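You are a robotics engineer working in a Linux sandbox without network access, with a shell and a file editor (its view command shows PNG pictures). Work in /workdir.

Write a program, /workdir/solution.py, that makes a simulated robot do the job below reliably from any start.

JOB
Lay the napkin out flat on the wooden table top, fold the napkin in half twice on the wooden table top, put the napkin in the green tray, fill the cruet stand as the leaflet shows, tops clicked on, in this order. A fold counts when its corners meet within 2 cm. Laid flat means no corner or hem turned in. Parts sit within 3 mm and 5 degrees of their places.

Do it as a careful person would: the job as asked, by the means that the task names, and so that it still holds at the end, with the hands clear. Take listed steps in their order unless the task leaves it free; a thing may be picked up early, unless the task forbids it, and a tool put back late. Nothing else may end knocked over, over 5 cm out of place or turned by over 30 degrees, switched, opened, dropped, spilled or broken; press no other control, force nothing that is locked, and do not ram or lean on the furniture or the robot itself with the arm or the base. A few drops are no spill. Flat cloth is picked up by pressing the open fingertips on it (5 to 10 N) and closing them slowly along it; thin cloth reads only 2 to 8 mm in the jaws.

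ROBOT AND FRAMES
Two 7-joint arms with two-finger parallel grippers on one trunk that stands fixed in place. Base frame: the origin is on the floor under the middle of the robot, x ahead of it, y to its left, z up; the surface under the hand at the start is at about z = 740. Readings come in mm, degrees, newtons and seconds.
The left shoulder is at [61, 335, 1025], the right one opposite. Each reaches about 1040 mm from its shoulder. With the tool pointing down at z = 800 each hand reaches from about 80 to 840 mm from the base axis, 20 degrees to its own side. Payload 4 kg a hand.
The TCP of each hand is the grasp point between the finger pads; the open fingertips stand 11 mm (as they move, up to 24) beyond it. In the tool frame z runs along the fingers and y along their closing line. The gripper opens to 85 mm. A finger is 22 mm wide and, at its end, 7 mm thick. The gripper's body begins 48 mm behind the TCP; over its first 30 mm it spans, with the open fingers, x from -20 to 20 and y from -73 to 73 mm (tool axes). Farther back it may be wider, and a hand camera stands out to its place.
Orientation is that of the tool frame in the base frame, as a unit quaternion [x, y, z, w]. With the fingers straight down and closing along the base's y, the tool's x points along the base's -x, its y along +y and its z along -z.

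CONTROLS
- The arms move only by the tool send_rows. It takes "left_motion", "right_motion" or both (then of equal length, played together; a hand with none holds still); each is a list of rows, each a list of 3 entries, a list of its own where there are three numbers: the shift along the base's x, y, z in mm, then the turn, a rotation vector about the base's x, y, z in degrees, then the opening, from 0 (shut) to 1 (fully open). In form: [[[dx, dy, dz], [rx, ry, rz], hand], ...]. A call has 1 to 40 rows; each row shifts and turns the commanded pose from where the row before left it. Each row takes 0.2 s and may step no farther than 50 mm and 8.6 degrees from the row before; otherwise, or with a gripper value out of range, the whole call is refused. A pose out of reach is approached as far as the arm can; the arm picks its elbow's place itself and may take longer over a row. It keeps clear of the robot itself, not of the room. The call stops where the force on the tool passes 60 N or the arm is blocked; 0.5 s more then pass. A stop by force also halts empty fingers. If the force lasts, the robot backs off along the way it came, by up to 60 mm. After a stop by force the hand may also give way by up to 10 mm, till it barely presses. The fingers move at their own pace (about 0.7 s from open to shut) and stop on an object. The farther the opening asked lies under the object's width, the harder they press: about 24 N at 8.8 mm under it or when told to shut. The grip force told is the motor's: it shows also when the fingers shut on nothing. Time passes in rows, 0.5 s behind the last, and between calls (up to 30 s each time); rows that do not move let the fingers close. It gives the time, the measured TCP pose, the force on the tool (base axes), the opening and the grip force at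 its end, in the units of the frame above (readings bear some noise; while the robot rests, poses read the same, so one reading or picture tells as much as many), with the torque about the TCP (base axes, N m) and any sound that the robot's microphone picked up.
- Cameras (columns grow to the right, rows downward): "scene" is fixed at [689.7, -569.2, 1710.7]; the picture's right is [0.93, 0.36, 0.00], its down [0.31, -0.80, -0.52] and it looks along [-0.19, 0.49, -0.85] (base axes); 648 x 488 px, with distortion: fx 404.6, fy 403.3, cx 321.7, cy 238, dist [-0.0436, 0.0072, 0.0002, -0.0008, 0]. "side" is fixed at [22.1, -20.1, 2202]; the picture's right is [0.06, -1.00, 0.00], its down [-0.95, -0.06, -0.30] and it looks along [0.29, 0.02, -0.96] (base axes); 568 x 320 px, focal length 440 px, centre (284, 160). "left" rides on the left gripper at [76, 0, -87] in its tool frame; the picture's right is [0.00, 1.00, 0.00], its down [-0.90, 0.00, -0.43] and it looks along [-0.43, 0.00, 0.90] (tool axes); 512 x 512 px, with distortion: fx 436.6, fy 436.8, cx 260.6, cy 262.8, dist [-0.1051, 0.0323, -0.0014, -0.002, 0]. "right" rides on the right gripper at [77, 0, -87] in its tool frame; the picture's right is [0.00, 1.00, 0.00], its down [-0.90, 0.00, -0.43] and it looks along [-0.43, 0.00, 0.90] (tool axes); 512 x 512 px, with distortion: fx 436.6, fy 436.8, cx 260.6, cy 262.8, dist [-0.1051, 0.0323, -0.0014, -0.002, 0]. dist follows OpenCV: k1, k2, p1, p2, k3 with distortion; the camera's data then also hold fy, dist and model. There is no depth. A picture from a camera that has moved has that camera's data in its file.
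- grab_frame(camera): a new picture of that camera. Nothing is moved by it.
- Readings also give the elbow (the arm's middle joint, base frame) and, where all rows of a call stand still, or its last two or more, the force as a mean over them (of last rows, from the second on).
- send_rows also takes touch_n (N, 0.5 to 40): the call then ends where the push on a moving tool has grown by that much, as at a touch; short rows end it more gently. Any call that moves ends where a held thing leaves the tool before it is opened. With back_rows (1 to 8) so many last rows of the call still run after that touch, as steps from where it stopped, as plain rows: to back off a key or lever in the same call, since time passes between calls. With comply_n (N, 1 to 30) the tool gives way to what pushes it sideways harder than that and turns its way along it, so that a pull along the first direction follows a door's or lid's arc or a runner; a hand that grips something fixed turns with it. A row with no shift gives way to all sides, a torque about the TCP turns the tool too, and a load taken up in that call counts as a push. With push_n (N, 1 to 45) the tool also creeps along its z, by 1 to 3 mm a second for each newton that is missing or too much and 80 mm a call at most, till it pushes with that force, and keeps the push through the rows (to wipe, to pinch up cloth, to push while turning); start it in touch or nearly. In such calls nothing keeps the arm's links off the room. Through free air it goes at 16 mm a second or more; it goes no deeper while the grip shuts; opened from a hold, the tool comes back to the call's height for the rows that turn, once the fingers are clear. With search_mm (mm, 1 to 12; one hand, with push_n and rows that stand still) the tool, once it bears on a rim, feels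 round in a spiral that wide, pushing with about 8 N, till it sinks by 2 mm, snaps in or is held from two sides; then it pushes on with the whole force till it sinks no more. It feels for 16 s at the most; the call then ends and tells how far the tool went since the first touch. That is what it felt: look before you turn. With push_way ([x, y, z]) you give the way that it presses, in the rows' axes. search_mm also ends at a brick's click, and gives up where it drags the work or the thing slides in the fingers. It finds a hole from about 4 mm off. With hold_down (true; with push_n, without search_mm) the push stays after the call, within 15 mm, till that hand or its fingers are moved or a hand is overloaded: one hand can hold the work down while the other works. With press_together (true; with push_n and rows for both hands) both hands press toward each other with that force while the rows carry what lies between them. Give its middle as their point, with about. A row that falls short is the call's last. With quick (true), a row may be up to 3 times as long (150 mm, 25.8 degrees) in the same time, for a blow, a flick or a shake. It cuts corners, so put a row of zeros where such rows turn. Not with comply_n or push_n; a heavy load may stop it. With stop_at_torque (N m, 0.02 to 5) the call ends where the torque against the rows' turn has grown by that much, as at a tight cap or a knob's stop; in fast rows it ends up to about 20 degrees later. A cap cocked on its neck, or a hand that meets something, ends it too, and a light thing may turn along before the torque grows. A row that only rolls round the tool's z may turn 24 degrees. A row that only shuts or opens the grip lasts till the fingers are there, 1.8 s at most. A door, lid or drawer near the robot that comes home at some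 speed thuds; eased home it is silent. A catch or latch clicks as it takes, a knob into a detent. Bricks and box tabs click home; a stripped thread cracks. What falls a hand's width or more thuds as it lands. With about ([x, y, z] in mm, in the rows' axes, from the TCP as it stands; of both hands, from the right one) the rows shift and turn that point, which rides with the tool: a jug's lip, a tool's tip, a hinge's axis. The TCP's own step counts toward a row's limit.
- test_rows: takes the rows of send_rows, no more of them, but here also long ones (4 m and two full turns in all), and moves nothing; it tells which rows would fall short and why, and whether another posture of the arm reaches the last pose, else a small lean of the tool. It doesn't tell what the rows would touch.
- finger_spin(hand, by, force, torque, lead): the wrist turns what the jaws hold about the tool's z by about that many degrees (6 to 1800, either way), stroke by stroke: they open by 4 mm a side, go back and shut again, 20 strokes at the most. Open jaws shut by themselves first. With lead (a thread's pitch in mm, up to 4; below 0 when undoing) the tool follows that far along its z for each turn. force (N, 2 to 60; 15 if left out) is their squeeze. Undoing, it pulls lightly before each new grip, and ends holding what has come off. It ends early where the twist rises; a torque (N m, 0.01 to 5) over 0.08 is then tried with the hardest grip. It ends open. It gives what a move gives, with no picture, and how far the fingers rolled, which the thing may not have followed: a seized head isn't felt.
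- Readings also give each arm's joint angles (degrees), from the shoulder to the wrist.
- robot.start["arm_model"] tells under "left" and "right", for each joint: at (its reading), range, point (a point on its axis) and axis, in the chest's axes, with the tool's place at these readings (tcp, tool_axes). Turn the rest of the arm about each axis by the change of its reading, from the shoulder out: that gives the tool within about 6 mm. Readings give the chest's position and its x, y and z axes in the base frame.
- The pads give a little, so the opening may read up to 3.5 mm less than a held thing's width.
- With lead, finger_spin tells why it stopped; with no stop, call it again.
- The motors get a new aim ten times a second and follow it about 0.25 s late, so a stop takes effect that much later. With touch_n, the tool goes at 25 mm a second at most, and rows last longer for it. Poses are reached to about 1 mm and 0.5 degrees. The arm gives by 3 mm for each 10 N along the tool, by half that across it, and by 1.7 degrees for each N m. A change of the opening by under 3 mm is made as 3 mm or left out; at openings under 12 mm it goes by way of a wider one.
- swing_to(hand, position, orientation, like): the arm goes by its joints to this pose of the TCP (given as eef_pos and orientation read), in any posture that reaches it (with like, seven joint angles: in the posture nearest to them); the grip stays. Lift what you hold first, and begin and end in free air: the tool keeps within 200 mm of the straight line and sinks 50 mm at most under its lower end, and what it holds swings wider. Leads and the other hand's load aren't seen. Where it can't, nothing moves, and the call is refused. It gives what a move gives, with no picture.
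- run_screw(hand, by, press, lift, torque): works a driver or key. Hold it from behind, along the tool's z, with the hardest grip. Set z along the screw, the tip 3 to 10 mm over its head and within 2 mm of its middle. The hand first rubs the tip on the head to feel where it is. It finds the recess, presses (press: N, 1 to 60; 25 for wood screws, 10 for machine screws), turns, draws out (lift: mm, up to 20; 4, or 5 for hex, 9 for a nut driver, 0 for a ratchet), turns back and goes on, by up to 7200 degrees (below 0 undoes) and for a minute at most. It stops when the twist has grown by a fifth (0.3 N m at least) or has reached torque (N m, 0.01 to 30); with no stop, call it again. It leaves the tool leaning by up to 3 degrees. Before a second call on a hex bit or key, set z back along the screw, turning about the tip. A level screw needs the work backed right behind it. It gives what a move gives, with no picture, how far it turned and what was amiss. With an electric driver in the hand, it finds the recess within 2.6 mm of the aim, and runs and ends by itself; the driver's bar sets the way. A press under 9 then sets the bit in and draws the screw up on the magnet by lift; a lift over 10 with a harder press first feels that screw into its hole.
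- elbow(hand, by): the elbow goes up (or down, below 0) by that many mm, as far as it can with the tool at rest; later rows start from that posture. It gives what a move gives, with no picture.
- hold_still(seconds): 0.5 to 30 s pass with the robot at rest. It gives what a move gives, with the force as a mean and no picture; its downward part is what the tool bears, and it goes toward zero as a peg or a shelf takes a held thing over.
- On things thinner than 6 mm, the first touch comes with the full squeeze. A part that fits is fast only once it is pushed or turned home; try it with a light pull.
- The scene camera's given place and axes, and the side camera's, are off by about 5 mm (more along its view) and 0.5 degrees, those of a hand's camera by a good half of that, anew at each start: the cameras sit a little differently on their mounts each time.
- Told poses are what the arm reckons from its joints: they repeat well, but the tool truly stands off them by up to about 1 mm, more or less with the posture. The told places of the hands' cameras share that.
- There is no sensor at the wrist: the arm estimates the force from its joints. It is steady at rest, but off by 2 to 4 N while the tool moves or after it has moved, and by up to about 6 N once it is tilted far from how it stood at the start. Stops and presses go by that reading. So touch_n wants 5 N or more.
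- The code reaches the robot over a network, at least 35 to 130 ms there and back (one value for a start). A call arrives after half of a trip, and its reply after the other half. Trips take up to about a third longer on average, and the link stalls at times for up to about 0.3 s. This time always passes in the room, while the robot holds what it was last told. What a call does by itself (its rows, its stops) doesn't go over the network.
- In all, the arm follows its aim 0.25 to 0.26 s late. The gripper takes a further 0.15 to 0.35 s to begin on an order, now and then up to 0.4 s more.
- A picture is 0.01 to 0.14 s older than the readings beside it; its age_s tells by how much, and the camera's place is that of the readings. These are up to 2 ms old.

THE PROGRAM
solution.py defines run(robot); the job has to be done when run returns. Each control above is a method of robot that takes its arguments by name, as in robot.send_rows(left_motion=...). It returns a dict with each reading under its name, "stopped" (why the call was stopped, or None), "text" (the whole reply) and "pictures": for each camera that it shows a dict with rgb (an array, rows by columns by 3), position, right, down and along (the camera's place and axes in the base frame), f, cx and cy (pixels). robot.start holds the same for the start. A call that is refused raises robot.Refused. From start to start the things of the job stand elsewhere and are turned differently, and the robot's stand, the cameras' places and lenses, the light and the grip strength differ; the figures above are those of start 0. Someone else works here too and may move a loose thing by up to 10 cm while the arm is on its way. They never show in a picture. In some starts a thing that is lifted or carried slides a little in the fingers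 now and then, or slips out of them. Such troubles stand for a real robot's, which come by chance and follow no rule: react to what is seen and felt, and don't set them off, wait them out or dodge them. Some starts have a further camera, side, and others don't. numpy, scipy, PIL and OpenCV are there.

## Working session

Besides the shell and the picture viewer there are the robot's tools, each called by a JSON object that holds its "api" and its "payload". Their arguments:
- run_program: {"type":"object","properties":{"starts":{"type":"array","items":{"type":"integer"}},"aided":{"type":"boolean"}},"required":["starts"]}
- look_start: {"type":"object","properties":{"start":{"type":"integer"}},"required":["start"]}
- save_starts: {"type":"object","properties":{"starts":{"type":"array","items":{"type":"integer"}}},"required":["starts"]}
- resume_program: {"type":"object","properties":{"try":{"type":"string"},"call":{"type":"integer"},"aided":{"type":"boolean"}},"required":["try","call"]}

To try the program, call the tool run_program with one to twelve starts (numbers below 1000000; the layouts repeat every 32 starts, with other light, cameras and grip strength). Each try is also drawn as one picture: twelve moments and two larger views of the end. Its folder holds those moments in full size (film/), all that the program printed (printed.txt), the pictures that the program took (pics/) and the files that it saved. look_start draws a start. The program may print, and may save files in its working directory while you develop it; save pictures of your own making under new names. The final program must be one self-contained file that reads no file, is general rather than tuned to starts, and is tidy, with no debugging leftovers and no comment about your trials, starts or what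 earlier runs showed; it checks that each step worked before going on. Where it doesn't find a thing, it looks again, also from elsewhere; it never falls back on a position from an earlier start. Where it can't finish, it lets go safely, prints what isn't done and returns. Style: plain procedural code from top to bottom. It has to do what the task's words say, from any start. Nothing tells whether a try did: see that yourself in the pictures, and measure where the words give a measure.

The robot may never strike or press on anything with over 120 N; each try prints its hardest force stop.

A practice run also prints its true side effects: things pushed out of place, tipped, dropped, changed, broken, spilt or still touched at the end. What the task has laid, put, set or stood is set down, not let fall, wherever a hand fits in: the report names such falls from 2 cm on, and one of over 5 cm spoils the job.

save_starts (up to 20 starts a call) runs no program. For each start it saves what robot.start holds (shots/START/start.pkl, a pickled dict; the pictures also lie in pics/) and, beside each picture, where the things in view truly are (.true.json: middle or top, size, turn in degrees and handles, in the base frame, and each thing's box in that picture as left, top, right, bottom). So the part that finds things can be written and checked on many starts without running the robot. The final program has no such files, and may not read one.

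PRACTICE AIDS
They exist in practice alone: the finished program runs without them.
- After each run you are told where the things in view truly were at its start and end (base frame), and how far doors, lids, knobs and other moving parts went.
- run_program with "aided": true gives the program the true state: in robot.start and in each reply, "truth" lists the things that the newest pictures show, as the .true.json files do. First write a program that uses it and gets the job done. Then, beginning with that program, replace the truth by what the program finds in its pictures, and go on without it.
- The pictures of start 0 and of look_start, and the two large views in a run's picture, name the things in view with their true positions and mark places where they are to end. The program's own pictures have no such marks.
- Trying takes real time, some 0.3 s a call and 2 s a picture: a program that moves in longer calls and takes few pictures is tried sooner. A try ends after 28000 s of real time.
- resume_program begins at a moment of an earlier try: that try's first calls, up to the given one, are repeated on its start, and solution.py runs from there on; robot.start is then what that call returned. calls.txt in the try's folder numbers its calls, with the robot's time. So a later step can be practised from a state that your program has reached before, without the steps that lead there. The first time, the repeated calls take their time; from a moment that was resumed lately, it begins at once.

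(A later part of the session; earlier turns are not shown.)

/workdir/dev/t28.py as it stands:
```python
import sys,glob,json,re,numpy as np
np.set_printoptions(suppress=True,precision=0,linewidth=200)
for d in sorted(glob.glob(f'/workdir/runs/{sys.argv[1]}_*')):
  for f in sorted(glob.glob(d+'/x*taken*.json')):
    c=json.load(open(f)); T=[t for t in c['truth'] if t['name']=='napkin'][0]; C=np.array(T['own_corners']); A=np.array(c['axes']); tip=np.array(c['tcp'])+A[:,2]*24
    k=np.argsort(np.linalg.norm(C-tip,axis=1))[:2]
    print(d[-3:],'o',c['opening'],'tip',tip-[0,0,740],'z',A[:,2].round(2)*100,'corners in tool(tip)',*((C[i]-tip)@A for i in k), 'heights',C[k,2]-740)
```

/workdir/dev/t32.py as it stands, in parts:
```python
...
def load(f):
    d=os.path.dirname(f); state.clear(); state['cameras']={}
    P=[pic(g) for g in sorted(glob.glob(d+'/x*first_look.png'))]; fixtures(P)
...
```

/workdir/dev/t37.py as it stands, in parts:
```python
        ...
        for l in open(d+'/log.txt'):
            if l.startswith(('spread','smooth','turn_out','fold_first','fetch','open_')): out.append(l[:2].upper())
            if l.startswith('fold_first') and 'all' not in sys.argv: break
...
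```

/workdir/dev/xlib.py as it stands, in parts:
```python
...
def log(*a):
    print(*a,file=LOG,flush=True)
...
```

{"api": "run_program", "payload": {"starts": [577,578,581,582,584,585,587,588,589,593,595,598], "aided": true}}

```text
start 577: the program ran to its end; ended at 394 s after 227 calls; force stops 0; side effects: none; picture: runs/083_start577/film.png
truly, at the start (base frame, mm): napkin middle [406.0, -82.0, 756.0], its own corners [[376.0, -41.0, 740.0], [430.0, 13.0, 749.0], [500.0, -48.0, 758.0], [328.0, -193.0, 741.0]], 30% lying open; wooden table top top [585.0, -185.0, 740.0], turned -90.0 degrees; napkin tray top [325.0, 255.0, 745.0], turned -80.0 degrees; cruet stand middle [368.0, -278.0, 761.0], turned 176.0 degrees; oil cruet middle [488.0, -160.0, 794.0], turned 160.0 degrees; vinegar cruet middle [542.0, -353.0, 802.0], turned 6.0 degrees; cheese shaker middle [498.0, -258.0, 784.0], turned 101.0 degrees; chili shaker middle [477.0, -325.0, 784.0], turned -90.0 degrees; pourer middle [355.0, -493.0, 753.0], turned 142.0 degrees; pourer middle [342.0, -533.0, 753.0], turned 161.0 degrees; shaker top middle [447.0, -532.0, 748.0], turned 137.0 degrees; shaker top middle [612.0, -402.0, 752.0], turned 152.0 degrees; white serving board middle [425.0, -325.0, 744.0], turned -90.0 degrees; green tray middle [325.0, 255.0, 751.0], turned -80.0 degrees; cruet leaflet middle [753.0, -129.0, 873.0], turned -83.0 degrees
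truly, at the end (base frame, mm): napkin middle [320.0, 259.0, 748.0], its own corners [[389.0, 186.0, 747.0], [394.0, 185.0, 746.0], [396.0, 186.0, 748.0], [395.0, 183.0, 747.0]], 25% lying open; wooden table top top [585.0, -185.0, 740.0], turned -90.0 degrees; napkin tray top [325.0, 260.0, 745.0], turned -81.0 degrees; cruet stand middle [322.0, -602.0, 759.0], turned 176.0 degrees; oil cruet middle [459.0, -411.0, 802.0], turned 161.0 degrees; vinegar cruet middle [542.0, -353.0, 802.0], turned 6.0 degrees; cheese shaker middle [370.0, -411.0, 784.0], turned 101.0 degrees; chili shaker middle [477.0, -325.0, 784.0], turned -90.0 degrees; pourer middle [343.0, -484.0, 753.0], turned 143.0 degrees; pourer middle [342.0, -531.0, 750.0], turned -142.0 degrees; shaker top middle [447.0, -532.0, 748.0], turned 137.0 degrees; shaker top middle [612.0, -402.0, 752.0], turned 152.0 degrees; white serving board middle [425.0, -325.0, 744.0], turned -90.0 degrees; green tray middle [325.0, 260.0, 751.0], turned -81.0 degrees

start 578: the program ran to its end; ended at 411 s after 247 calls; force stops 0; side effects: none; picture: runs/083_start578/film.png
truly, at the start (base frame, mm): napkin middle [413.0, -123.0, 754.0], its own corners [[389.0, -79.0, 741.0], [451.0, -65.0, 788.0], [554.0, -161.0, 741.0], [339.0, -196.0, 741.0]], 35% lying open; wooden table top top [585.0, -285.0, 740.0], turned -90.0 degrees; napkin tray top [331.0, 219.0, 745.0], turned -90.0 degrees; cruet stand middle [308.0, -381.0, 761.0], turned 28.0 degrees; oil cruet middle [475.0, -260.0, 794.0], turned 125.0 degrees; vinegar cruet middle [566.0, -471.0, 802.0], turned -141.0 degrees; cheese shaker middle [482.0, -365.0, 784.0], turned 81.0 degrees; chili shaker middle [475.0,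 -497.0, 784.0], turned 147.0 degrees; pourer middle [262.0, -571.0, 753.0], turned -100.0 degrees; pourer middle [379.0, -608.0, 753.0], turned 142.0 degrees; shaker top middle [454.0, -619.0, 748.0], turned 133.0 degrees; shaker top middle [585.0, -613.0, 748.0], turned -24.0 degrees; white serving board middle [425.0, -425.0, 744.0], turned -90.0 degrees; green tray middle [331.0, 219.0, 751.0], turned -90.0 degrees
truly, at the end (base frame, mm): napkin middle [327.0, 225.0, 750.0], its own corners [[387.0, 149.0, 746.0], [399.0, 146.0, 749.0], [387.0, 137.0, 746.0], [390.0, 149.0, 746.0]], 25% lying open; wooden table top top [585.0, -285.0, 740.0], turned -90.0 degrees; napkin tray top [331.0, 219.0, 745.0], turned -90.0 degrees; cruet stand middle [306.0, -716.0, 753.0], turned 27.0 degrees; oil cruet middle [563.0, -388.0, 802.0], turned 125.0 degrees; vinegar cruet middle [566.0, -471.0, 802.0], turned -141.0 degrees; cheese shaker middle [476.0, -388.0, 784.0], turned 81.0 degrees; chili shaker middle [475.0, -497.0, 784.0], turned 147.0 degrees; pourer middle [262.0, -571.0, 753.0], turned -100.0 degrees; pourer middle [379.0, -608.0, 753.0], turned 142.0 degrees; shaker top middle [454.0, -619.0, 748.0], turned 133.0 degrees; shaker top middle [585.0, -613.0, 748.0], turned -24.0 degrees; white serving board middle [425.0, -425.0, 744.0], turned -90.0 degrees; green tray middle [331.0, 219.0, 751.0], turned -90.0 degrees; cruet leaflet middle [756.0, -263.0, 873.0], turned -93.0 degrees

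start 581: the program ran to its end; ended at 421 s after 224 calls; force stops 0; side effects: none; picture: runs/083_start581/film.png
truly, at the start (base frame, mm): napkin middle [451.0, -32.0, 756.0], its own corners [[417.0, 0.0, 741.0], [484.0, 47.0, 741.0], [613.0, -37.0, 741.0], [382.0, -131.0, 741.0]], 37% lying open; wooden table top top [635.0, -185.0, 740.0], turned -90.0 degrees; napkin tray top [379.0, 282.0, 745.0], turned -93.0 degrees; cruet stand middle [365.0, -217.0, 761.0], turned -118.0 degrees; oil cruet middle [599.0, -292.0, 802.0], turned -167.0 degrees; vinegar cruet middle [745.0, -431.0, 794.0], turned 124.0 degrees; cheese shaker middle [586.0, -149.0, 776.0], turned 121.0 degrees; chili shaker middle [550.0, -526.0, 776.0], turned -70.0 degrees; pourer middle [488.0, -487.0, 753.0], turned 5.0 degrees; pourer middle [460.0, -543.0, 753.0], turned 3.0 degrees; shaker top middle [497.0, -386.0, 756.0], turned -114.0 degrees; shaker top middle [587.0, -377.0, 756.0], turned -100.0 degrees; white serving board middle [475.0, -325.0, 744.0], turned -90.0 degrees; cruet leaflet middle [784.0, -156.0, 873.0], turned -87.0 degrees; green tray middle [379.0, 282.0, 751.0], turned -93.0 degrees
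truly, at the end (base frame, mm): napkin middle [488.0, -17.0, 742.0], its own corners [[342.0, 142.0, 741.0], [632.0, 108.0, 757.0], [640.0, -173.0, 741.0], [351.0, -160.0, 756.0]], 96% lying open; wooden table top top [635.0, -185.0, 740.0], turned -90.0 degrees; napkin tray top [379.0, 282.0, 745.0], turned -93.0 degrees; cruet stand middle [354.0, -634.0, 753.0], turned -118.0 degrees; oil cruet middle [599.0, -292.0, 802.0], turned -167.0 degrees; vinegar cruet middle [745.0, -431.0, 794.0], turned 124.0 degrees; cheese shaker middle [506.0, -289.0, 784.0], turned 120.0 degrees; chili shaker middle [550.0, -526.0, 776.0], turned -70.0 degrees; pourer middle [488.0, -487.0, 753.0], turned 5.0 degrees; pourer middle [460.0, -543.0, 753.0], turned 3.0 degrees; shaker top middle [497.0, -386.0, 756.0], turned -114.0 degrees; shaker top middle [587.0, -377.0, 756.0], turned -100.0 degrees; white serving board middle [475.0, -325.0, 744.0], turned -90.0 degrees; green tray middle [379.0, 282.0, 751.0], turned -93.0 degrees

start 582: the program ran to its end; ended at 344 s after 210 calls; force stops 0; side effects: none; picture: runs/083_start582/film.png
truly, at the start (base frame, mm): napkin middle [417.0, -41.0, 755.0], its own corners [[385.0, -12.0, 741.0], [435.0, 42.0, 748.0], [576.0, -48.0, 741.0], [338.0, -134.0, 741.0]], 35% lying open; wooden table top top [635.0, -235.0, 740.0], turned -90.0 degrees; napkin tray top [388.0, 253.0, 745.0], turned -79.0 degrees; cruet stand middle [350.0, -249.0, 760.0], turned -54.0 degrees; oil cruet middle [610.0, -295.0, 802.0], turned -90.0 degrees; vinegar cruet middle [535.0, -549.0, 794.0], turned -174.0 degrees; cheese shaker middle [575.0, -204.0, 776.0], turned 119.0 degrees; chili shaker middle [653.0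, -544.0, 776.0], turned -101.0 degrees; pourer middle [439.0, -419.0, 761.0], turned -66.0 degrees; pourer middle [368.0, -563.0, 753.0], turned 47.0 degrees; shaker top middle [495.0, -444.0, 756.0], turned 77.0 degrees; shaker top middle [606.0, -408.0, 756.0], turned 47.0 degrees; white serving board middle [475.0, -375.0, 744.0], turned -90.0 degrees; green tray middle [388.0, 253.0, 751.0], turned -79.0 degrees; cruet leaflet middle [806.0, -125.0, 873.0], turned -97.0 degrees
truly, at the end (base frame, mm): napkin middle [391.0, 260.0, 747.0], its own corners [[479.0, 201.0, 746.0], [481.0, 203.0, 746.0], [478.0, 209.0, 748.0], [479.0, 204.0, 747.0]], 26% lying open; wooden table top top [635.0, -235.0, 740.0], turned -90.0 degrees; napkin tray top [388.0, 253.0, 745.0], turned -79.0 degrees; cruet stand middle [455.0, -663.0, 753.0], turned -55.0 degrees; oil cruet middle [551.0, -337.0, 802.0], turned -90.0 degrees; vinegar cruet middle [535.0, -549.0, 794.0], turned -174.0 degrees; cheese shaker middle [464.0, -337.0, 784.0], turned 119.0 degrees; chili shaker middle [653.0, -544.0, 776.0], turned -101.0 degrees; pourer middle [441.0, -418.0, 761.0], turned 22.0 degrees; pourer middle [368.0, -563.0, 753.0], turned 47.0 degrees; shaker top middle [495.0, -444.0, 756.0], turned 77.0 degrees; shaker top middle [606.0, -408.0, 756.0], turned 47.0 degrees; white serving board middle [475.0, -375.0, 744.0], turned -90.0 degrees; green tray middle [388.0, 253.0, 751.0], turned -79.0 degrees

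start 584: the program ran to its end; ended at 365 s after 222 calls; force stops 0; side effects: none; picture: runs/083_start584/film.png
truly, at the start (base frame, mm): napkin middle [546.0, -46.0, 759.0], its own corners [[508.0, -17.0, 741.0], [540.0, 32.0, 758.0], [685.0, -20.0, 741.0], [489.0, -123.0, 741.0]], 29% lying open; wooden table top top [685.0, -185.0, 740.0], turned -90.0 degrees; napkin tray top [442.0, 267.0, 745.0], turned -95.0 degrees; cruet stand middle [450.0, -285.0, 761.0], turned -90.0 degrees; oil cruet middle [577.0, -160.0, 794.0], turned -118.0 degrees; vinegar cruet middle [640.0, -330.0, 802.0], turned 167.0 degrees; cheese shaker middle [611.0, -254.0, 784.0], turned -123.0 degrees; chili shaker middle [783.0, -349.0, 776.0], turned 75.0 degrees; pourer middle [381.0, -401.0, 761.0], turned 5.0 degrees; pourer middle [420.0, -418.0, 761.0], turned 98.0 degrees; shaker top middle [558.0, -343.0, 756.0], turned 95.0 degrees; shaker top middle [699.0, -451.0, 752.0], turned -119.0 degrees; white serving board middle [525.0, -325.0, 744.0], turned -90.0 degrees; green tray middle [442.0, 267.0, 751.0], turned -95.0 degrees; cruet leaflet middle [815.0, -85.0, 873.0], turned -90.0 degrees
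truly, at the end (base frame, mm): napkin middle [438.0, 270.0, 749.0], its own corners [[491.0, 186.0, 746.0], [498.0, 183.0, 749.0], [486.0, 178.0, 746.0], [492.0, 186.0, 747.0]], 25% lying open; wooden table top top [685.0, -185.0, 740.0], turned -90.0 degrees; napkin tray top [442.0, 268.0, 745.0], turned -95.0 degrees; cruet stand middle [450.0, -285.0, 761.0], turned -90.0 degrees; oil cruet middle [614.0, -409.0, 802.0], turned -118.0 degrees; vinegar cruet middle [640.0, -330.0, 802.0], turned 167.0 degrees; cheese shaker middle [509.0, -410.0, 784.0], turned -123.0 degrees; chili shaker middle [783.0, -349.0, 776.0], turned 75.0 degrees; pourer middle [381.0, -399.0, 761.0], turned 93.0 degrees; pourer middle [418.0, -419.0, 761.0], turned -172.0 degrees; shaker top middle [558.0, -343.0, 756.0], turned 95.0 degrees; shaker top middle [699.0, -451.0, 752.0], turned -119.0 degrees; white serving board middle [525.0, -325.0, 744.0], turned -90.0 degrees; green tray middle [442.0, 268.0, 751.0], turned -95.0 degrees

start 585: the program ran to its end; ended at 392 s after 225 calls; force stops 0; side effects: none; picture: runs/083_start585/film.png
truly, at the start (base frame, mm): napkin middle [421.0, -14.0, 755.0], its own corners [[384.0, 25.0, 741.0], [436.0, 79.0, 745.0], [581.0, -14.0, 741.0], [332.0, -116.0, 741.0]], 38% lying open; wooden table top top [585.0, -185.0, 740.0], turned -90.0 degrees; napkin tray top [334.0, 277.0, 745.0], turned -86.0 degrees; cruet stand middle [316.0, -224.0, 761.0], turned 123.0 degrees; oil cruet middle [470.0, -253.0, 802.0], turned 178.0 degrees; vinegar cruet middle [676.0, -335.0, 762.0], turned -85.0 degrees; cheese shaker middle [497.0, -164.0, 776.0], turned 12.0 degrees; chili shaker middle [535.0, -362.0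, 784.0], turned 172.0 degrees; pourer middle [429.0, -542.0, 753.0], turned 128.0 degrees; pourer middle [303.0, -400.0, 761.0], turned 20.0 degrees; shaker top middle [460.0, -407.0, 756.0], turned -90.0 degrees; shaker top middle [600.0, -511.0, 748.0], turned 31.0 degrees; white serving board middle [425.0, -325.0, 744.0], turned -90.0 degrees; cruet leaflet middle [740.0, -81.0, 873.0], turned -84.0 degrees; green tray middle [334.0, 277.0, 751.0], turned -86.0 degrees
truly, at the end (base frame, mm): napkin middle [323.0, 271.0, 749.0], its own corners [[386.0, 185.0, 746.0], [390.0, 199.0, 751.0], [379.0, 187.0, 748.0], [387.0, 188.0, 748.0]], 25% lying open; wooden table top top [585.0, -185.0, 740.0], turned -90.0 degrees; napkin tray top [334.0, 277.0, 745.0], turned -86.0 degrees; cruet stand middle [323.0, -607.0, 753.0], turned 122.0 degrees; oil cruet middle [467.0, -287.0, 802.0], turned 179.0 degrees; vinegar cruet middle [676.0, -335.0, 762.0], turned -85.0 degrees; cheese shaker middle [563.0, -288.0, 784.0], turned 12.0 degrees; chili shaker middle [535.0, -362.0, 784.0], turned 172.0 degrees; pourer middle [429.0, -542.0, 753.0], turned 128.0 degrees; pourer middle [302.0, -397.0, 761.0], turned 106.0 degrees; shaker top middle [460.0, -407.0, 756.0], turned -90.0 degrees; shaker top middle [600.0, -511.0, 748.0], turned 31.0 degrees; white serving board middle [425.0, -325.0, 744.0], turned -90.0 degrees; green tray middle [334.0, 277.0, 751.0], turned -86.0 degrees

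start 587: the program ran to its end; ended at 344 s after 212 calls; force stops 1, the hardest at 62 N; side effects: none; picture: runs/083_start587/film.png
truly, at the start (base frame, mm): napkin middle [485.0, 33.0, 755.0], its own corners [[453.0, 78.0, 740.0], [510.0, 122.0, 743.0], [641.0, 6.0, 741.0], [380.0, -35.0, 741.0]], 37% lying open; wooden table top top [635.0, -135.0, 740.0], turned -90.0 degrees; napkin tray top [394.0, 336.0, 745.0], turned -85.0 degrees; cruet stand middle [382.0, -205.0, 761.0], turned -158.0 degrees; oil cruet middle [597.0, -180.0, 802.0], turned -97.0 degrees; vinegar cruet middle [556.0, -484.0, 794.0], turned -48.0 degrees; cheese shaker middle [572.0, -105.0, 776.0], turned -112.0 degrees; chili shaker middle [686.0, -359.0, 776.0], turned -151.0 degrees; pourer middle [393.0, -444.0, 753.0], turned 23.0 degrees; pourer middle [429.0, -362.0, 761.0], turned 51.0 degrees; shaker top middle [508.0, -355.0, 756.0], turned -92.0 degrees; shaker top middle [511.0, -288.0, 756.0], turned 104.0 degrees; white serving board middle [476.0, -272.0, 744.0], turned -92.0 degrees; green tray middle [394.0, 336.0, 751.0], turned -85.0 degrees; cruet leaflet middle [813.0, -25.0, 873.0], turned -83.0 degrees
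truly, at the end (base frame, mm): napkin middle [396.0, 338.0, 747.0], its own corners [[471.0, 264.0, 750.0], [475.0, 265.0, 746.0], [473.0, 275.0, 749.0], [471.0, 268.0, 750.0]], 25% lying open; wooden table top top [635.0, -135.0, 740.0], turned -90.0 degrees; napkin tray top [394.0, 336.0, 745.0], turned -85.0 degrees; cruet stand middle [500.0, -506.0, 753.0], turned -158.0 degrees; oil cruet middle [596.0, -236.0, 802.0], turned -97.0 degrees; vinegar cruet middle [1012.0, -314.0, 763.0], turned -161.0 degrees; cheese shaker middle [597.0, -324.0, 784.0], turned -112.0 degrees; chili shaker middle [686.0, -359.0, 776.0], turned -151.0 degrees; pourer middle [393.0, -444.0, 753.0], turned 23.0 degrees; pourer middle [427.0, -363.0, 761.0], turned 141.0 degrees; shaker top middle [509.0, -357.0, 756.0], turned -92.0 degrees; shaker top middle [511.0, -290.0, 756.0], turned 105.0 degrees; white serving board middle [476.0, -274.0, 744.0], turned -92.0 degrees; green tray middle [394.0, 336.0, 751.0], turned -85.0 degrees

start 588: the program ran to its end; ended at 442 s after 258 calls; force stops 0; side effects: none; picture: runs/083_start588/film.png
truly, at the start (base frame, mm): napkin middle [481.0, -6.0, 756.0], its own corners [[465.0, 27.0, 741.0], [510.0, 72.0, 750.0], [627.0, -11.0, 746.0], [418.0, -89.0, 741.0]], 32% lying open; wooden table top top [685.0, -135.0, 740.0], turned -90.0 degrees; napkin tray top [417.0, 305.0, 745.0], turned -96.0 degrees; cruet stand middle [406.0, -177.0, 761.0], turned -77.0 degrees; oil cruet middle [662.0, -184.0, 802.0], turned 77.0 degrees; vinegar cruet middle [660.0, -275.0, 802.0], turned -90.0 degrees; cheese shaker middle [573.0, -110.0, 776.0], turned -15.0 degrees; chili shaker middle [786.0, -353.0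, 776.0], turned 8.0 degrees; pourer middle [385.0, -376.0, 761.0], turned -21.0 degrees; pourer middle [509.0, -345.0, 761.0], turned 150.0 degrees; shaker top middle [560.0, -357.0, 756.0], turned -90.0 degrees; shaker top middle [629.0, -441.0, 748.0], turned 48.0 degrees; green tray middle [417.0, 305.0, 751.0], turned -96.0 degrees; white serving board middle [525.0, -275.0, 744.0], turned -90.0 degrees
truly, at the end (base frame, mm): napkin middle [399.0, 66.0, 744.0], its own corners [[329.0, -3.0, 741.0], [334.0, -11.0, 747.0], [315.0, -2.0, 749.0], [332.0, -8.0, 748.0]], 27% lying open; wooden table top top [685.0, -135.0, 740.0], turned -90.0 degrees; napkin tray top [417.0, 305.0, 745.0], turned -96.0 degrees; cruet stand middle [459.0, -493.0, 753.0], turned -77.0 degrees; oil cruet middle [580.0, -237.0, 802.0], turned 73.0 degrees; vinegar cruet middle [660.0, -275.0, 802.0], turned -90.0 degrees; cheese shaker middle [445.0, -300.0, 784.0], turned -20.0 degrees; chili shaker middle [786.0, -353.0, 776.0], turned 8.0 degrees; pourer middle [385.0, -376.0, 761.0], turned -21.0 degrees; pourer middle [509.0, -345.0, 761.0], turned 150.0 degrees; shaker top middle [560.0, -357.0, 756.0], turned -90.0 degrees; shaker top middle [629.0, -441.0, 748.0], turned 48.0 degrees; white serving board middle [525.0, -275.0, 744.0], turned -90.0 degrees; green tray middle [417.0, 305.0, 751.0], turned -96.0 degrees

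start 589: the program ran to its end; ended at 505 s after 296 calls; force stops 0; side effects: none; picture: runs/083_start589/film.png
truly, at the start (base frame, mm): napkin middle [419.0, -21.0, 755.0], its own corners [[403.0, 23.0, 741.0], [462.0, 61.0, 741.0], [514.0, -36.0, 741.0], [321.0, -90.0, 741.0]], 34% lying open; wooden table top top [585.0, -185.0, 740.0], turned -90.0 degrees; napkin tray top [312.0, 302.0, 745.0], turned -90.0 degrees; cruet stand middle [304.0, -203.0, 760.0], turned -154.0 degrees; oil cruet middle [564.0, -126.0, 794.0], turned 116.0 degrees; vinegar cruet middle [527.0, -484.0, 794.0], turned 85.0 degrees; cheese shaker middle [479.0, -154.0, 776.0], turned 123.0 degrees; chili shaker middle [691.0, -442.0, 776.0], turned -131.0 degrees; pourer middle [286.0, -336.0, 761.0], turned -58.0 degrees; pourer middle [269.0, -458.0, 753.0], turned -135.0 degrees; shaker top middle [449.0, -503.0, 748.0], turned 22.0 degrees; shaker top middle [658.0, -345.0, 748.0], turned -154.0 degrees; white serving board middle [425.0, -325.0, 744.0], turned -90.0 degrees; cruet leaflet middle [736.0, -88.0, 873.0], turned -89.0 degrees
truly, at the end (base frame, mm): napkin middle [518.0, -10.0, 752.0], its own corners [[483.0, -103.0, 741.0], [479.0, -35.0, 751.0], [496.0, -39.0, 740.0], [498.0, -95.0, 741.0]], 20% lying open; wooden table top top [585.0, -185.0, 740.0], turned -90.0 degrees; napkin tray top [312.0, 302.0, 745.0], turned -90.0 degrees; cruet stand middle [338.0, -586.0, 753.0], turned -154.0 degrees; oil cruet middle [564.0, -290.0, 802.0], turned 116.0 degrees; vinegar cruet middle [527.0, -484.0, 794.0], turned 85.0 degrees; cheese shaker middle [467.0, -290.0, 784.0], turned 123.0 degrees; chili shaker middle [691.0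, -442.0, 776.0], turned -131.0 degrees; pourer middle [288.0, -335.0, 761.0], turned 29.0 degrees; pourer middle [269.0, -458.0, 753.0], turned -135.0 degrees; shaker top middle [449.0, -503.0, 748.0], turned 22.0 degrees; shaker top middle [658.0, -345.0, 748.0], turned -154.0 degrees; white serving board middle [425.0, -325.0, 744.0], turned -90.0 degrees; cruet leaflet middle [743.0, -89.0, 873.0], turned -91.0 degrees

start 593: the program ran to its end; ended at 346 s after 207 calls; force stops 0; side effects: none; picture: runs/083_start593/film.png
truly, at the start (base frame, mm): napkin middle [438.0, -137.0, 754.0], its own corners [[405.0, -104.0, 741.0], [432.0, -39.0, 750.0], [559.0, -101.0, 741.0], [364.0, -230.0, 741.0]], 34% lying open; wooden table top top [585.0, -285.0, 740.0], turned -90.0 degrees; napkin tray top [348.0, 164.0, 745.0], turned -93.0 degrees; cruet stand middle [347.0, -292.0, 760.0], turned 63.0 degrees; oil cruet middle [549.0, -237.0, 762.0], turned -2.0 degrees; vinegar cruet middle [673.0, -580.0, 794.0], turned -160.0 degrees; cheese shaker middle [477.0, -345.0, 784.0], turned -90.0 degrees; chili shaker middle [525.0, -594.0, 762.0], turned 1.0 degrees; pourer middle [287.0, -427.0, 761.0], turned 86.0 degrees; pourer middle [395.0, -447.0, 761.0], turned 38.0 degrees; shaker top middle [447.0, -461.0, 756.0], turned 10.0 degrees; shaker top middle [652.0, -462.0, 748.0], turned 172.0 degrees; white serving board middle [425.0, -425.0, 744.0], turned -90.0 degrees; cruet leaflet middle [754.0, -182.0, 873.0], turned -84.0 degrees; green tray middle [348.0, 164.0, 751.0], turned -93.0 degrees
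truly, at the end (base frame, mm): napkin middle [359.0, 170.0, 748.0], its own corners [[429.0, 95.0, 747.0], [430.0, 92.0, 746.0], [435.0, 103.0, 748.0], [431.0, 93.0, 748.0]], 25% lying open; wooden table top top [585.0, -285.0, 740.0], turned -90.0 degrees; napkin tray top [348.0, 165.0, 745.0], turned -93.0 degrees; cruet stand middle [347.0, -646.0, 753.0], turned 63.0 degrees; oil cruet middle [538.0, -429.0, 771.0], turned -2.0 degrees; vinegar cruet middle [673.0, -580.0, 794.0], turned -160.0 degrees; cheese shaker middle [467.0, -389.0, 784.0], turned -90.0 degrees; chili shaker middle [525.0, -594.0, 762.0], turned 1.0 degrees; pourer middle [287.0, -427.0, 761.0], turned 86.0 degrees; pourer middle [395.0, -447.0, 761.0], turned 38.0 degrees; shaker top middle [447.0, -461.0, 756.0], turned 10.0 degrees; shaker top middle [652.0, -462.0, 748.0], turned 172.0 degrees; white serving board middle [425.0, -425.0, 744.0], turned -90.0 degrees; green tray middle [348.0, 165.0, 751.0], turned -93.0 degrees; cruet leaflet middle [754.0, -182.0, 873.0], turned -84.0 degrees

start 595: the program ran to its end; ended at 345 s after 200 calls; force stops 0; side effects: none; picture: runs/083_start595/film.png
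truly, at the start (base frame, mm): napkin middle [503.0, 23.0, 756.0], its own corners [[460.0, 55.0, 741.0], [518.0, 111.0, 741.0], [636.0, -7.0, 741.0], [421.0, -64.0, 741.0]], 34% lying open; wooden table top top [635.0, -135.0, 740.0], turned -90.0 degrees; napkin tray top [367.0, 357.0, 745.0], turned -94.0 degrees; cruet stand middle [370.0, -175.0, 761.0], turned 148.0 degrees; oil cruet middle [508.0, -233.0, 802.0], turned -161.0 degrees; vinegar cruet middle [705.0, -293.0, 794.0], turned -89.0 degrees; cheese shaker middle [561.0, -106.0, 776.0], turned -48.0 degrees; chili shaker middle [576.0, -466.0, 776.0], turned 37.0 degrees; pourer middle [320.0, -346.0, 761.0], turned 51.0 degrees; pourer middle [409.0, -460.0, 753.0], turned -54.0 degrees; shaker top middle [507.0, -310.0, 756.0], turned 17.0 degrees; shaker top middle [660.0, -368.0, 753.0], turned 155.0 degrees; white serving board middle [475.0, -275.0, 744.0], turned -90.0 degrees; green tray middle [367.0, 357.0, 751.0], turned -94.0 degrees; cruet leaflet middle [785.0, -27.0, 873.0], turned -90.0 degrees
truly, at the end (base frame, mm): napkin middle [378.0, 360.0, 747.0], its own corners [[448.0, 284.0, 747.0], [449.0, 281.0, 746.0], [442.0, 287.0, 750.0], [448.0, 280.0, 748.0]], 26% lying open; wooden table top top [635.0, -135.0, 740.0], turned -90.0 degrees; napkin tray top [367.0, 357.0, 745.0], turned -94.0 degrees; cruet stand middle [439.0, -338.0, 770.0], turned 148.0 degrees; oil cruet middle [508.0, -233.0, 802.0], turned -161.0 degrees; vinegar cruet middle [705.0, -293.0, 794.0], turned -89.0 degrees; cheese shaker middle [599.0, -241.0, 784.0], turned -48.0 degrees; chili shaker middle [576.0, -466.0, 776.0], turned 37.0 degrees; pourer middle [352.0, -460.0, 753.0], turned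 -52.0 degrees; pourer middle [409.0, -460.0, 753.0], turned -54.0 degrees; shaker top middle [510.0, -309.0, 756.0], turned 18.0 degrees; shaker top middle [660.0, -368.0, 753.0], turned 155.0 degrees; white serving board middle [475.0, -275.0, 744.0], turned -90.0 degrees; green tray middle [367.0, 357.0, 751.0], turned -94.0 degrees

start 598: the program ran to its end; ended at 387 s after 230 calls; force stops 0; side effects: none; picture: runs/083_start598/film.png
truly, at the start (base frame, mm): napkin middle [564.0, 10.0, 756.0], its own corners [[516.0, 46.0, 741.0], [584.0, 97.0, 741.0], [676.0, -6.0, 741.0], [495.0, -84.0, 742.0]], 34% lying open; wooden table top top [685.0, -135.0, 740.0], turned -90.0 degrees; napkin tray top [441.0, 361.0, 745.0], turned -82.0 degrees; cruet stand middle [439.0, -182.0, 761.0], turned 72.0 degrees; oil cruet middle [660.0, -195.0, 802.0], turned -90.0 degrees; vinegar cruet middle [627.0, -442.0, 794.0], turned -79.0 degrees; cheese shaker middle [584.0, -110.0, 776.0], turned 146.0 degrees; chili shaker middle [577.0, -275.0, 784.0], turned -90.0 degrees; pourer middle [539.0, -436.0, 753.0], turned -109.0 degrees; pourer middle [402.0, -455.0, 753.0], turned 109.0 degrees; shaker top middle [560.0, -357.0, 756.0], turned -90.0 degrees; shaker top middle [777.0, -326.0, 748.0], turned -41.0 degrees; white serving board middle [525.0, -275.0, 744.0], turned -90.0 degrees; green tray middle [441.0, 361.0, 751.0], turned -82.0 degrees
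truly, at the end (base frame, mm): napkin middle [448.0, 355.0, 748.0], its own corners [[527.0, 282.0, 747.0], [526.0, 283.0, 746.0], [530.0, 297.0, 748.0], [531.0, 297.0, 747.0]], 26% lying open; wooden table top top [685.0, -135.0, 740.0], turned -90.0 degrees; napkin tray top [441.0, 361.0, 745.0], turned -82.0 degrees; cruet stand middle [437.0, -272.0, 761.0], turned 73.0 degrees; oil cruet middle [661.0, -241.0, 802.0], turned -90.0 degrees; vinegar cruet middle [627.0, -442.0, 794.0], turned -79.0 degrees; cheese shaker middle [653.0, -330.0, 784.0], turned 146.0 degrees; chili shaker middle [577.0, -275.0, 784.0], turned -90.0 degrees; pourer middle [539.0, -436.0, 753.0], turned -109.0 degrees; pourer middle [402.0, -455.0, 753.0], turned 109.0 degrees; shaker top middle [560.0, -357.0, 756.0], turned -90.0 degrees; shaker top middle [777.0, -326.0, 748.0], turned -41.0 degrees; white serving board middle [525.0, -275.0, 744.0], turned -90.0 degrees; green tray middle [441.0, 361.0, 751.0], turned -82.0 degrees
```

```bash
cd /workdir/dev; sed -i "s/'spread','smooth','turn_out','fold_first','fetch','open_'/'spread','smooth','turn_out','fold_first','fetch','draw_'/" t37.py; python3 t37.py 083 | cut -c1-330; python3 t28.py 083 | cut -c1-170; grep -hE "MEET|UNFIN|CRASH|DONE do" ../runs/083_*/log.txt | cut -c1-120; grep -n "stopped\|passes 60\|force on the tool pass" ../runs/083_start587/log.txt | head; grep -v "^    c" ../runs/083_start587/log.txt | head -40 | cut -c1-150
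```

```text
577 SP SP [014- .91 c1:78z21] DR DR [016- .96 c1:21z13] DR [019- .99 ] FO
578 SP [012- .88 c3:68z1] DR DR [014- .96 c3:54z1] SP [016- .94 c3:34z1] DR DR [018- .98 c3:26z1] DR [020- .98 c3:26z1] FO
581 SP SP SP SP SP [019- .83 c0:20z1 c1:69z10 c2:23z1] SP [021- .87 c0:21z1 c1:22z16 c2:18z1 c3:58z16] DR [023- .95 c1:42z18] DR [025- .96 c1:40z17]
582 SP [012- .93 ] DR [014- .97 ] DR [016- .98 ] DR [018- .98 ] FO
584 SP [011- .86 c0:87z1 c1:18z1 c3:20z1] SP [013- .91 c2:38z1] DR DR [015- .96 ] DR [017- .98 ] DR [019- .99 ] FO
585 SP [012- .9 c0:49z1] DR [014- .94 c0:44z1] SP [016- .95 ] DR DR [018- .99 ] FO
587 SP [012- .93 c3:33z1] DR DR [014- .97 ] DR DR [016- .98 ] FO
588 SP SP [014- .85 c3:49z0] DR DR [016- .89 c3:45z0] SP [018- .92 c1:41z2 c2:17z1] DR DR [020- .96 c1:22z1] SP [022- .97 ] FO
589 SP [012- .89 c2:78z1] DR [014- .93 c2:75z1] DR [016- .94 c2:68z1] DR [018- .94 c2:58z1] SP [020- .94 c3:21z1] DR DR [022- .97 ] DR [024- .98 ] FO
593 SP [012- .86 c2:47z1 c3:22z1] DR [014- .93 c2:37z1] DR [016- .97 c2:23z1] DR [018- .99 ] FO
595 SP [011- .9 c0:36z1] DR DR DR DR [013- .0 ] DR [015- .0 ] FO
598 SP SP [016- .95 ] DR DR [018- .97 ] DR [020- .98 ] FO
577 o 2.2 tip [545. -53.  20.] z [-22.  36. -91.] corners in tool(tip) [ 14.   0. -17.] [ 17.   0. -21.] heights [30. 32.]
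578 o 2.1 tip [ 576. -108.   22.] z [-21.  36. -91.] corners in tool(tip) [ 18.   0. -24.] [ 15.   1. -30.] heights [36. 43.]
582 o 2.2 tip [587. -77.  21.] z [-22.  36. -91.] corners in tool(tip) [ 14.   0. -14.] [ 17.   0. -17.] heights [27. 29.]
584 o 2.2 tip [612. -40.  21.] z [-22.  36. -91.] corners in tool(tip) [ 18.  -1. -22.] [ 18.   0. -34.] heights [33. 44.]
585 o 2.0 tip [539. -32.  22.] z [-21.  37. -91.] corners in tool(tip) [ 19.   0. -18.] [ 16.   1. -27.] heights [30. 40.]
587 o 2.0 tip [584.  19.  21.] z [-21.  36. -91.] corners in tool(tip) [ 13.  -0. -13.] [ 19.  -1. -18.] heights [27. 30.]
588 o 2.0 tip [608.   3.  21.] z [-22.  36. -91.] corners in tool(tip) [ 14.  -1. -11.] [ 16.  -0. -31.] heights [25. 42.]
589 o 1.9 tip [559. -21.  21.] z [-21.  37. -91.] corners in tool(tip) [ 17.  -1. -18.] [ 14.  -0. -32.] heights [30. 44.]
593 o 2.0 tip [ 551. -140.   21.] z [-21.  37. -91.] corners in tool(tip) [ 17.  -0. -25.] [ 18.   1. -27.] heights [36. 38.]
595 o 2.0 tip [585.  28.  21.] z [-21.  37. -91.] corners in tool(tip) [ 16.   0. -30.] [ 18.  -0. -31.] heights [41. 41.]
598 o 2.1 tip [614.  27.  21.] z [-22.  36. -91.] corners in tool(tip) [ 14.  -1. -10.] [ 17.  -1. -17.] heights [24. 29.]
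  MEET est9 0.26 gap 9 st8 (1, 1) [[271, -61, 1], [273, -62, 1], [268, -69, 2], [268, -68, 1]]
  MEET est11 0.25 gap 7 st5 (1, 1) [[389, 186, 7], [394, 185, 6], [396, 186, 8], [395, 183, 7]]
DONE do_napkin t394 real 1209
  MEET est16 0.26 gap 16 st7 (0, 1) [[295, -114, 1], [295, -123, 5], [283, -113, 1], [298, -116, 1]]
  MEET est18 0.25 gap 15 st10 (0, 1) [[387, 149, 6], [399, 146, 9], [387, 137, 6], [390, 149, 6]]
DONE do_napkin t411 real 1149
UNFINISHED do_napkin time cap
  MEET est11 0.26 gap 10 st13 (1, 1) [[301, -86, 1], [308, -84, 1], [307, -94, 3], [307, -91, 2]]
  MEET est11 0.26 gap 8 st7 (1, 1) [[479, 201, 6], [481, 203, 6], [478, 209, 8], [479, 204, 7]]
DONE do_napkin t344 real 994
  MEET est14 0.26 gap 13 st13 (0, 1) [[344, -47, 1], [339, -58, 4], [331, -49, 1], [343, -49, 2]]
  MEET est12 0.25 gap 13 st7 (0, 1) [[491, 186, 6], [498, 183, 9], [486, 178, 6], [492, 186, 7]]
DONE do_napkin t365 real 1091
  MEET est14 0.26 gap 14 st4 (0, 1) [[257, -37, 1], [266, -44, 6], [256, -34, 3], [259, -39, 2]]
  MEET est17 0.25 gap 16 st7 (0, 1) [[386, 185, 6], [390, 199, 11], [379, 187, 8], [387, 188, 8]]
DONE do_napkin t392 real 1105
  MEET est15 0.27 gap 14 st5 (1, 1) [[297, 12, 4], [303, 14, 1], [305, 0, 3], [302, 10, 3]]
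  MEET est16 0.25 gap 11 st5 (1, 1) [[471, 264, 10], [475, 265, 6], [473, 275, 9], [471, 268, 10]]
DONE do_napkin t344 real 952
  MEET est19 0.27 gap 21 st6 (0, 1) [[329, -3, 1], [334, -11, 7], [315, -2, 9], [332, -8, 8]]
UNFINISHED do_napkin time cap
  MEET est8 0.26 gap 18 st4 (1, 0) [[269, -23, 1], [286, -28, 2], [283, -31, 1], [283, -33, 6]]
  MEET est23 0.25 gap 21 st13 (1, 0) [[357, 208, 8], [370, 221, 8], [374, 219, 6], [369, 225, 11]]
UNFINISHED do_napkin time cap
  MEET est17 0.27 gap 17 st6 (1, 1) [[260, -141, 1], [257, -140, 1], [268, -153, 11], [256, -146, 2]]
  MEET est15 0.25 gap 12 st6 (1, 1) [[429, 95, 7], [430, 92, 6], [435, 103, 8], [431, 93, 8]]
DONE do_napkin t345 real 1041
  MEET est10 0.27 gap 13 st8 (1, 1) [[312, 19, 1], [311, 22, 1], [306, 14, 2], [304, 11, 1]]
  MEET est10 0.26 gap 9 st4 (1, 1) [[448, 284, 7], [449, 281, 6], [442, 287, 10], [448, 280, 8]]
DONE do_napkin t344 real 960
  MEET est17 0.26 gap 20 st6 (1, 1) [[325, 15, 2], [328, 19, 1], [338, 9, 1], [344, 8, 1]]
  MEET est19 0.26 gap 16 st4 (1, 1) [[527, 282, 7], [526, 283, 6], [530, 297, 8], [531, 297, 7]]
DONE do_napkin t387 real 1073
26:    c64 t81 r[ 498.1 -506.7  793.8] F[-2. -1. -3.] o50.8   the force on the tool passed its limit at 62   
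first_look  c0 t0
survey   c6 t10
DONE first_look t14 real 43
  locate oil cruet x005 [ 597. -181.  802.] tilt 0 to 0 s0.80 err [-0.2 -0.6  0. ] tilt 0
  took oil cruet foot [-1.  -0.  68.7] pitch 0 gf 26.3
set_aside oil cruet 50 c22 t29
  depth -4.9
  locate cheese shaker x006 [ 571. -105.  776.] tilt 0 to 0 s0.79 err [-1.2  0.1  0. ] tilt 0
  took cheese shaker foot [-0.2  0.  57.9] pitch 0 gf 26.4
set_aside cheese shaker 50 c37 t45
  depth -5.0
uncover_stand  c42 t53
  SEE n007.png 0.37  st53 sides [146. 157. 256. 203.] z [0. 3. 1. 1.] top 801.0 mid [504.   1.]
park_stand  c49 t63
  stand x008 [ 383. -205.  748.] s0.52 err [1.2 0.  0. ] -0.6
  stand x009 [ 500. -506.  740.] s0.48 err [-0.1 -0.1  0. ] 0.1
DONE clear_work_area t88 real 178
  SEE n010.png 0.37  st21 sides [155. 159. 261. 201.] z [0. 3. 1. 1.] top 801.0 mid [501.   2.]
  corners 1.05/0.98(10):3@2 1.01/0.70(11):2@1 0.31/0.29(10):1@44 hems 17
  holds CC span 187 way 1 angle 8 final True worth [np.float64(0.7), np.float64(1.05)]
spread {} c78 t96
  pinch 44 l yaw -38 lean 0 o2.0 r yaw -96 lean 0 o2.3
  laid [235.  30.] [611.  30.] span 208 l o2.0 err 1 r o2.3 err 0
  SEE n012.png 0.93  st13 sides [301. 305. 298. 312.] z [10.  1.  1.  1.] top 760.0 mid [482.  15.]
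draw_apart   85 18 c102 t150
draw_apart   85 17 c108 t162
  SEE n014.png 0.97  st8 sides [317. 305. 310. 306.] z [8. 1. 1. 3.] top 751.0 mid [487.  17.]
draw_apart   85 12 c122 t178
draw_apart   85 13 c128 t188
  SEE n016.png 0.98  st8 sides [311. 317. 304. 310.] z [8. 1. 1. 4.] top 748.0 mid [487.  18.]
fold_first {} c142 t207
  pinch 38 l yaw 5 lean 0 o2.0 r yaw 5 lean 0 o2.0
  laid [ 470. -115.] [470. 150.] span 280 l o2.0 err 1 r o2.0 err 1
fold_second  0 c157 t238
  PEEK straddle x019 [[312, 7, 8], [318, 9, 1], [628, 22, 24], [617, 21, 22]] top 859.0 [2.0, 60.4]
  PEEK taken x020 [[312, 7, 8], [318, 9, 1], [597, -2, 30], [593, 4, 27]] top 862.0 [2.0, 2.0]
    elbow [-46.  30. -76. 133.  17.  29. 130.] -> [-37.  20. -57. 133. -12.  29. 162.]
  SEE n021.png 0.27 gap 14 st5 sides [161. 157. 154. 166.] z [4. 1. 3. 3.] top 756.0 mid [376.  89.]
  MEET est15 0.27 gap 14 st5 (1, 1) [[297, 12, 4], [303, 14, 1], [305, 0, 3], [302, 10, 3]]
  tray {'foot': array([396.5, 336.2, 740. ]), 'yaw': np.float64(5.087001707461446), 'score': 1.1217651808784144}
```

```bash
cd /workdir/dev; cat > t41.py <<'EOF'
import sys,glob,json,re,numpy as np
np.set_printoptions(suppress=True,precision=0,linewidth=220)
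def C_(f): return np.array([t for t in json.load(open(f))['truth'] if t['name']=='napkin'][0]['own_corners'])
R=[]
for run in sys.argv[1:]:
 for d in sorted(glob.glob(f'/workdir/runs/{run}_*')):
  L=open(d+'/log.txt').read(); F=sorted(glob.glob(d+'/x*.json'))
  for f in F:
    if 'taken' not in f: continue
    s=[g for g in F if g<f and 'fold_first' in g][-1]; C=C_(s); k=np.argsort(C[:,0]); near,far=k[:2],k[2:]
    flat=C_([g for g in F if g<s and 'see_napkin' in g][-1]); far=sorted(far,key=lambda i:-flat[i,1]); near=sorted(near,key=lambda i:-flat[i,1])   # first: the left half
    a=C[far].mean(0)-C[near].mean(0); a[2]=0; a/=np.linalg.norm(a); M=np.array([a[:2],[-a[1],a[0]]])
    c=json.load(open(f)); A=np.array(c['axes']); tip=np.array(c['tcp'])+A[:,2]*24; J=(C_(f)[far]-tip)@A
    t=f"{d[-3:]} o{c['opening']} strip far{(C[far[0]]-C[far[1]])[:2]@M.T} near{(C[near[0]]-C[near[1]])[:2]@M.T} len{np.linalg.norm(C[far].mean(0)-C[near].mean(0)):.0f} jaw x{J[:,0]} z{J[:,2]}"
    i=L.index('PEEK taken '+f.split('/')[-1][:4]); ms=re.findall(r'MEET est(\w+) .*?(\[\[.*\]\])',L[i:])[:2]; row=[]
    for n,(e,m) in enumerate(ms):
        Q=np.array(eval(m),float)[:,:2]; W=M if n==0 else M@np.array([[0,1],[-1,0]]); D=(Q-Q[near].mean(0))@W.T; g=max(np.linalg.norm(p-q) for p in Q for q in Q)
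        t+=f" | est{e} g{g:.0f} {D[far[0]]}{D[far[1]]} b{D[near[0]]}"; row.append(D[[*far,*near]])
    print(t)
    if len(row)==2 and max(np.abs(row[0]).max(),np.abs(row[1]).max())<40: R.append(row)
R=np.array(R); print(R.mean(0).round(1)[:,:2].tolist(),R.std(0).round(1)[:,:2].tolist())
for dx in (0,2,4,6):
  for dy in (-4,-2,0,2,4):
    S=R.copy(); S[:,:,:2]+=[dx,dy]; G=np.linalg.norm(S[:,:,:,None]-S[:,:,None],axis=-1).max((2,3)); print(f'({dx},{dy}) mean {G.mean(0).round(1).tolist()} worst {np.sort(G.max(1))[-3:]}',end='   ' if dy in(-4,0) else '\n')
EOF
python3 t41.py 081 083
```

```text
512 o2.0 strip far[8. 7.] near[ 6. -0.] len314 jaw x[18. 15.] z[-24. -16.]
515 o1.9 strip far[9. 5.] near[5. 2.] len312 jaw x[18. 15.] z[-16. -13.] | est15 g17 [  8. -13.][  5. -11.] b[2. 3.] | est12 g11 [ 8. -6.][ 4. -6.] b[-1. -0.]
518 o2.0 strip far[8. 5.] near[8. 2.] len311 jaw x[15. 12.] z[-21. -16.] | est14 g13 [  2. -12.][ 1. -7.] b[4. 1.]
523 o2.0 strip far[ 17. -11.] near[2. 3.] len307 jaw x[18. 15.] z[-26. -16.] | est8 g11 [-6. -7.][-7. -0.] b[1. 1.] | est10 g5 [2. 3.][-2.  3.] b[-1.  0.]
523 o1.6 strip far[ 3. -4.] near[0. 2.] len314 jaw x[ 19. -21.] z[-24.  27.] | est11 g154 [  1. -10.][ 74. 126.] b[0. 0.] | estinf g164 [14. 22.][ 70. 148.] b[ 0. -1.]
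525 o1.9 strip far[-4.  4.] near[-4.  2.] len309 jaw x[19. 19.] z[-11. -24.] | est20 g16 [ 7. -9.][-7. -1.] b[-1.  1.] | est17 g16 [ 5. -6.][-7.  3.] b[-1.  0.]
527 o2.4 strip far[-6.  2.] near[-1.  9.] len314 jaw x[16. 17.] z[-10. -29.] | est16 g16 [ 4. -5.][-12.   1.] b[-1.  4.]
529 o2.0 strip far[1. 3.] near[ 0. -3.] len314 jaw x[17. 14.] z[-20. -19.] | est10 g12 [ 9. -8.][ 4. -2.] b[-0. -1.] | est13 g12 [10. -5.][ 5. -1.] b[ 0. -1.]
533 o1.9 strip far[4. 4.] near[5. 0.] len314 jaw x[18. 18.] z[-27. -23.] | est10 g16 [-10. -10.][-8. -8.] b[2. 0.] | est10 g9 [-4. -0.][-6. -2.] b[-1. -4.]
535 o1.6 strip far[ 0. -2.] near[5. 8.] len315 jaw x[16. -8.] z[-24.  23.] | est3 g193 [-5. -2.][116. 149.] b[2. 4.] | est22 g189 [-4. 12.][122. 143.] b[0. 1.]
577 o2.2 strip far[6. 4.] near[ 1. -1.] len314 jaw x[17. 14.] z[-21. -17.] | est9 g9 [-4. -8.][-4. -7.] b[ 1. -0.] | est11 g7 [ 1. -4.][-2. -4.] b[-0. -3.]
578 o2.1 strip far[ 1. -3.] near[-10.   3.] len310 jaw x[18. 15.] z[-24. -30.] | est16 g16 [-2. -8.][-13.   2.] b[-1.  1.] | est18 g15 [ -3. -10.][-12.   2.] b[0. 1.]
582 o2.2 strip far[8. 8.] near[7. 3.] len315 jaw x[17. 14.] z[-17. -14.] | est11 g10 [ 2. -9.][ 2. -6.] b[4. 1.] | est11 g8 [7. 2.][2. 1.] b[ 1. -1.]
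584 o2.2 strip far[-3. -0.] near[-3.  3.] len313 jaw x[18. 18.] z[-22. -34.] | est14 g13 [ -4. -10.][-12.  -1.] b[0. 1.] | est12 g13 [-3. -7.][-8.  5.] b[-0.  0.]
585 o2.0 strip far[-2.  0.] near[-4.  2.] len312 jaw x[19. 16.] z[-18. -27.] | est14 g14 [ 8. -6.][-2.  4.] b[-1.  1.] | est17 g16 [12. -4.][0. 8.] b[-2.  0.]
587 o2.0 strip far[12.  4.] near[6. 2.] len312 jaw x[19. 13.] z[-18. -13.] | est15 g14 [  5. -13.][ 2. -3.] b[3. 1.] | est16 g11 [10. -0.][4. 2.] b[ 0. -2.]
588 o2.0 strip far[-12.  13.] near[-7.  2.] len308 jaw x[14. 16.] z[-11. -31.] | est19 g21 [ 3. -6.][-15.   4.] b[-1.  3.]
589 o1.9 strip far[-2.  0.] near[-3. -3.] len313 jaw x[17. 14.] z[-18. -32.] | est8 g18 [-2. -3.][-15.   7.] b[-2. -1.] | est23 g21 [5. 3.][-12.  15.] b[-1. -2.]
593 o2.0 strip far[-3.  3.] near[-3.  1.] len314 jaw x[17. 18.] z[-25. -27.] | est17 g17 [  9. -13.][-3. -5.] b[-1.  1.] | est15 g12 [ 9. -6.][-1. -1.] b[-2. -0.]
595 o2.0 strip far[3. 1.] near[-1.  2.] len314 jaw x[18. 16.] z[-31. -30.] | est10 g13 [-5. -7.][ -7. -10.] b[-1.  1.] | est10 g9 [4. 7.][-3.  0.] b[-1. -1.]
598 o2.1 strip far[8. 6.] near[3. 3.] len313 jaw x[17. 14.] z[-17. -10.] | est17 g20 [11. -8.][17. -9.] b[2. 2.] | est19 g16 [14. -4.][14. -5.] b[1. 0.]
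[[[1.8, -8.8], [-3.3, -3.4]], [[5.2, -2.5], [-1.6, 1.4]]] [[[6.6, 2.6], [8.2, 5.0]], [[5.6, 4.5], [6.8, 5.1]]]
(0,-4) mean [16.8, 13.2] worst [21. 21. 22.]   (0,-2) mean [15.5, 12.5] worst [19. 21. 21.]
(0,0) mean [14.4, 12.0] worst [17. 20. 21.]   (0,2) mean [13.5, 11.9] worst [16. 20. 22.]
(0,4) mean [12.8, 12.2] worst [17. 19. 24.]
(2,-4) mean [17.1, 14.0] worst [21. 22. 24.]   (2,-2) mean [15.7, 13.3] worst [20. 21. 23.]
(2,0) mean [14.6, 12.9] worst [18. 21. 22.]   (2,2) mean [13.6, 12.7] worst [17. 21. 22.]
(2,4) mean [12.8, 13.0] worst [16. 21. 23.]
(4,-4) mean [17.6, 15.0] worst [22. 23. 26.]   (4,-2) mean [16.2, 14.4] worst [21. 21. 25.]
(4,0) mean [15.0, 14.0] worst [20. 21. 24.]   (4,2) mean [14.0, 13.9] worst [19. 21. 24.]
(4,4) mean [13.3, 14.1] worst [18. 22. 23.]
(6,-4) mean [18.3, 16.2] worst [23. 24. 27.]   (6,-2) mean [16.9, 15.5] worst [22. 23. 27.]
(6,0) mean [15.7, 15.2] worst [21. 21. 26.]   (6,2) mean [14.7, 15.1] worst [20. 21. 25.]
(6,4) mean [14.0, 15.3] worst [20. 22. 25.]
```

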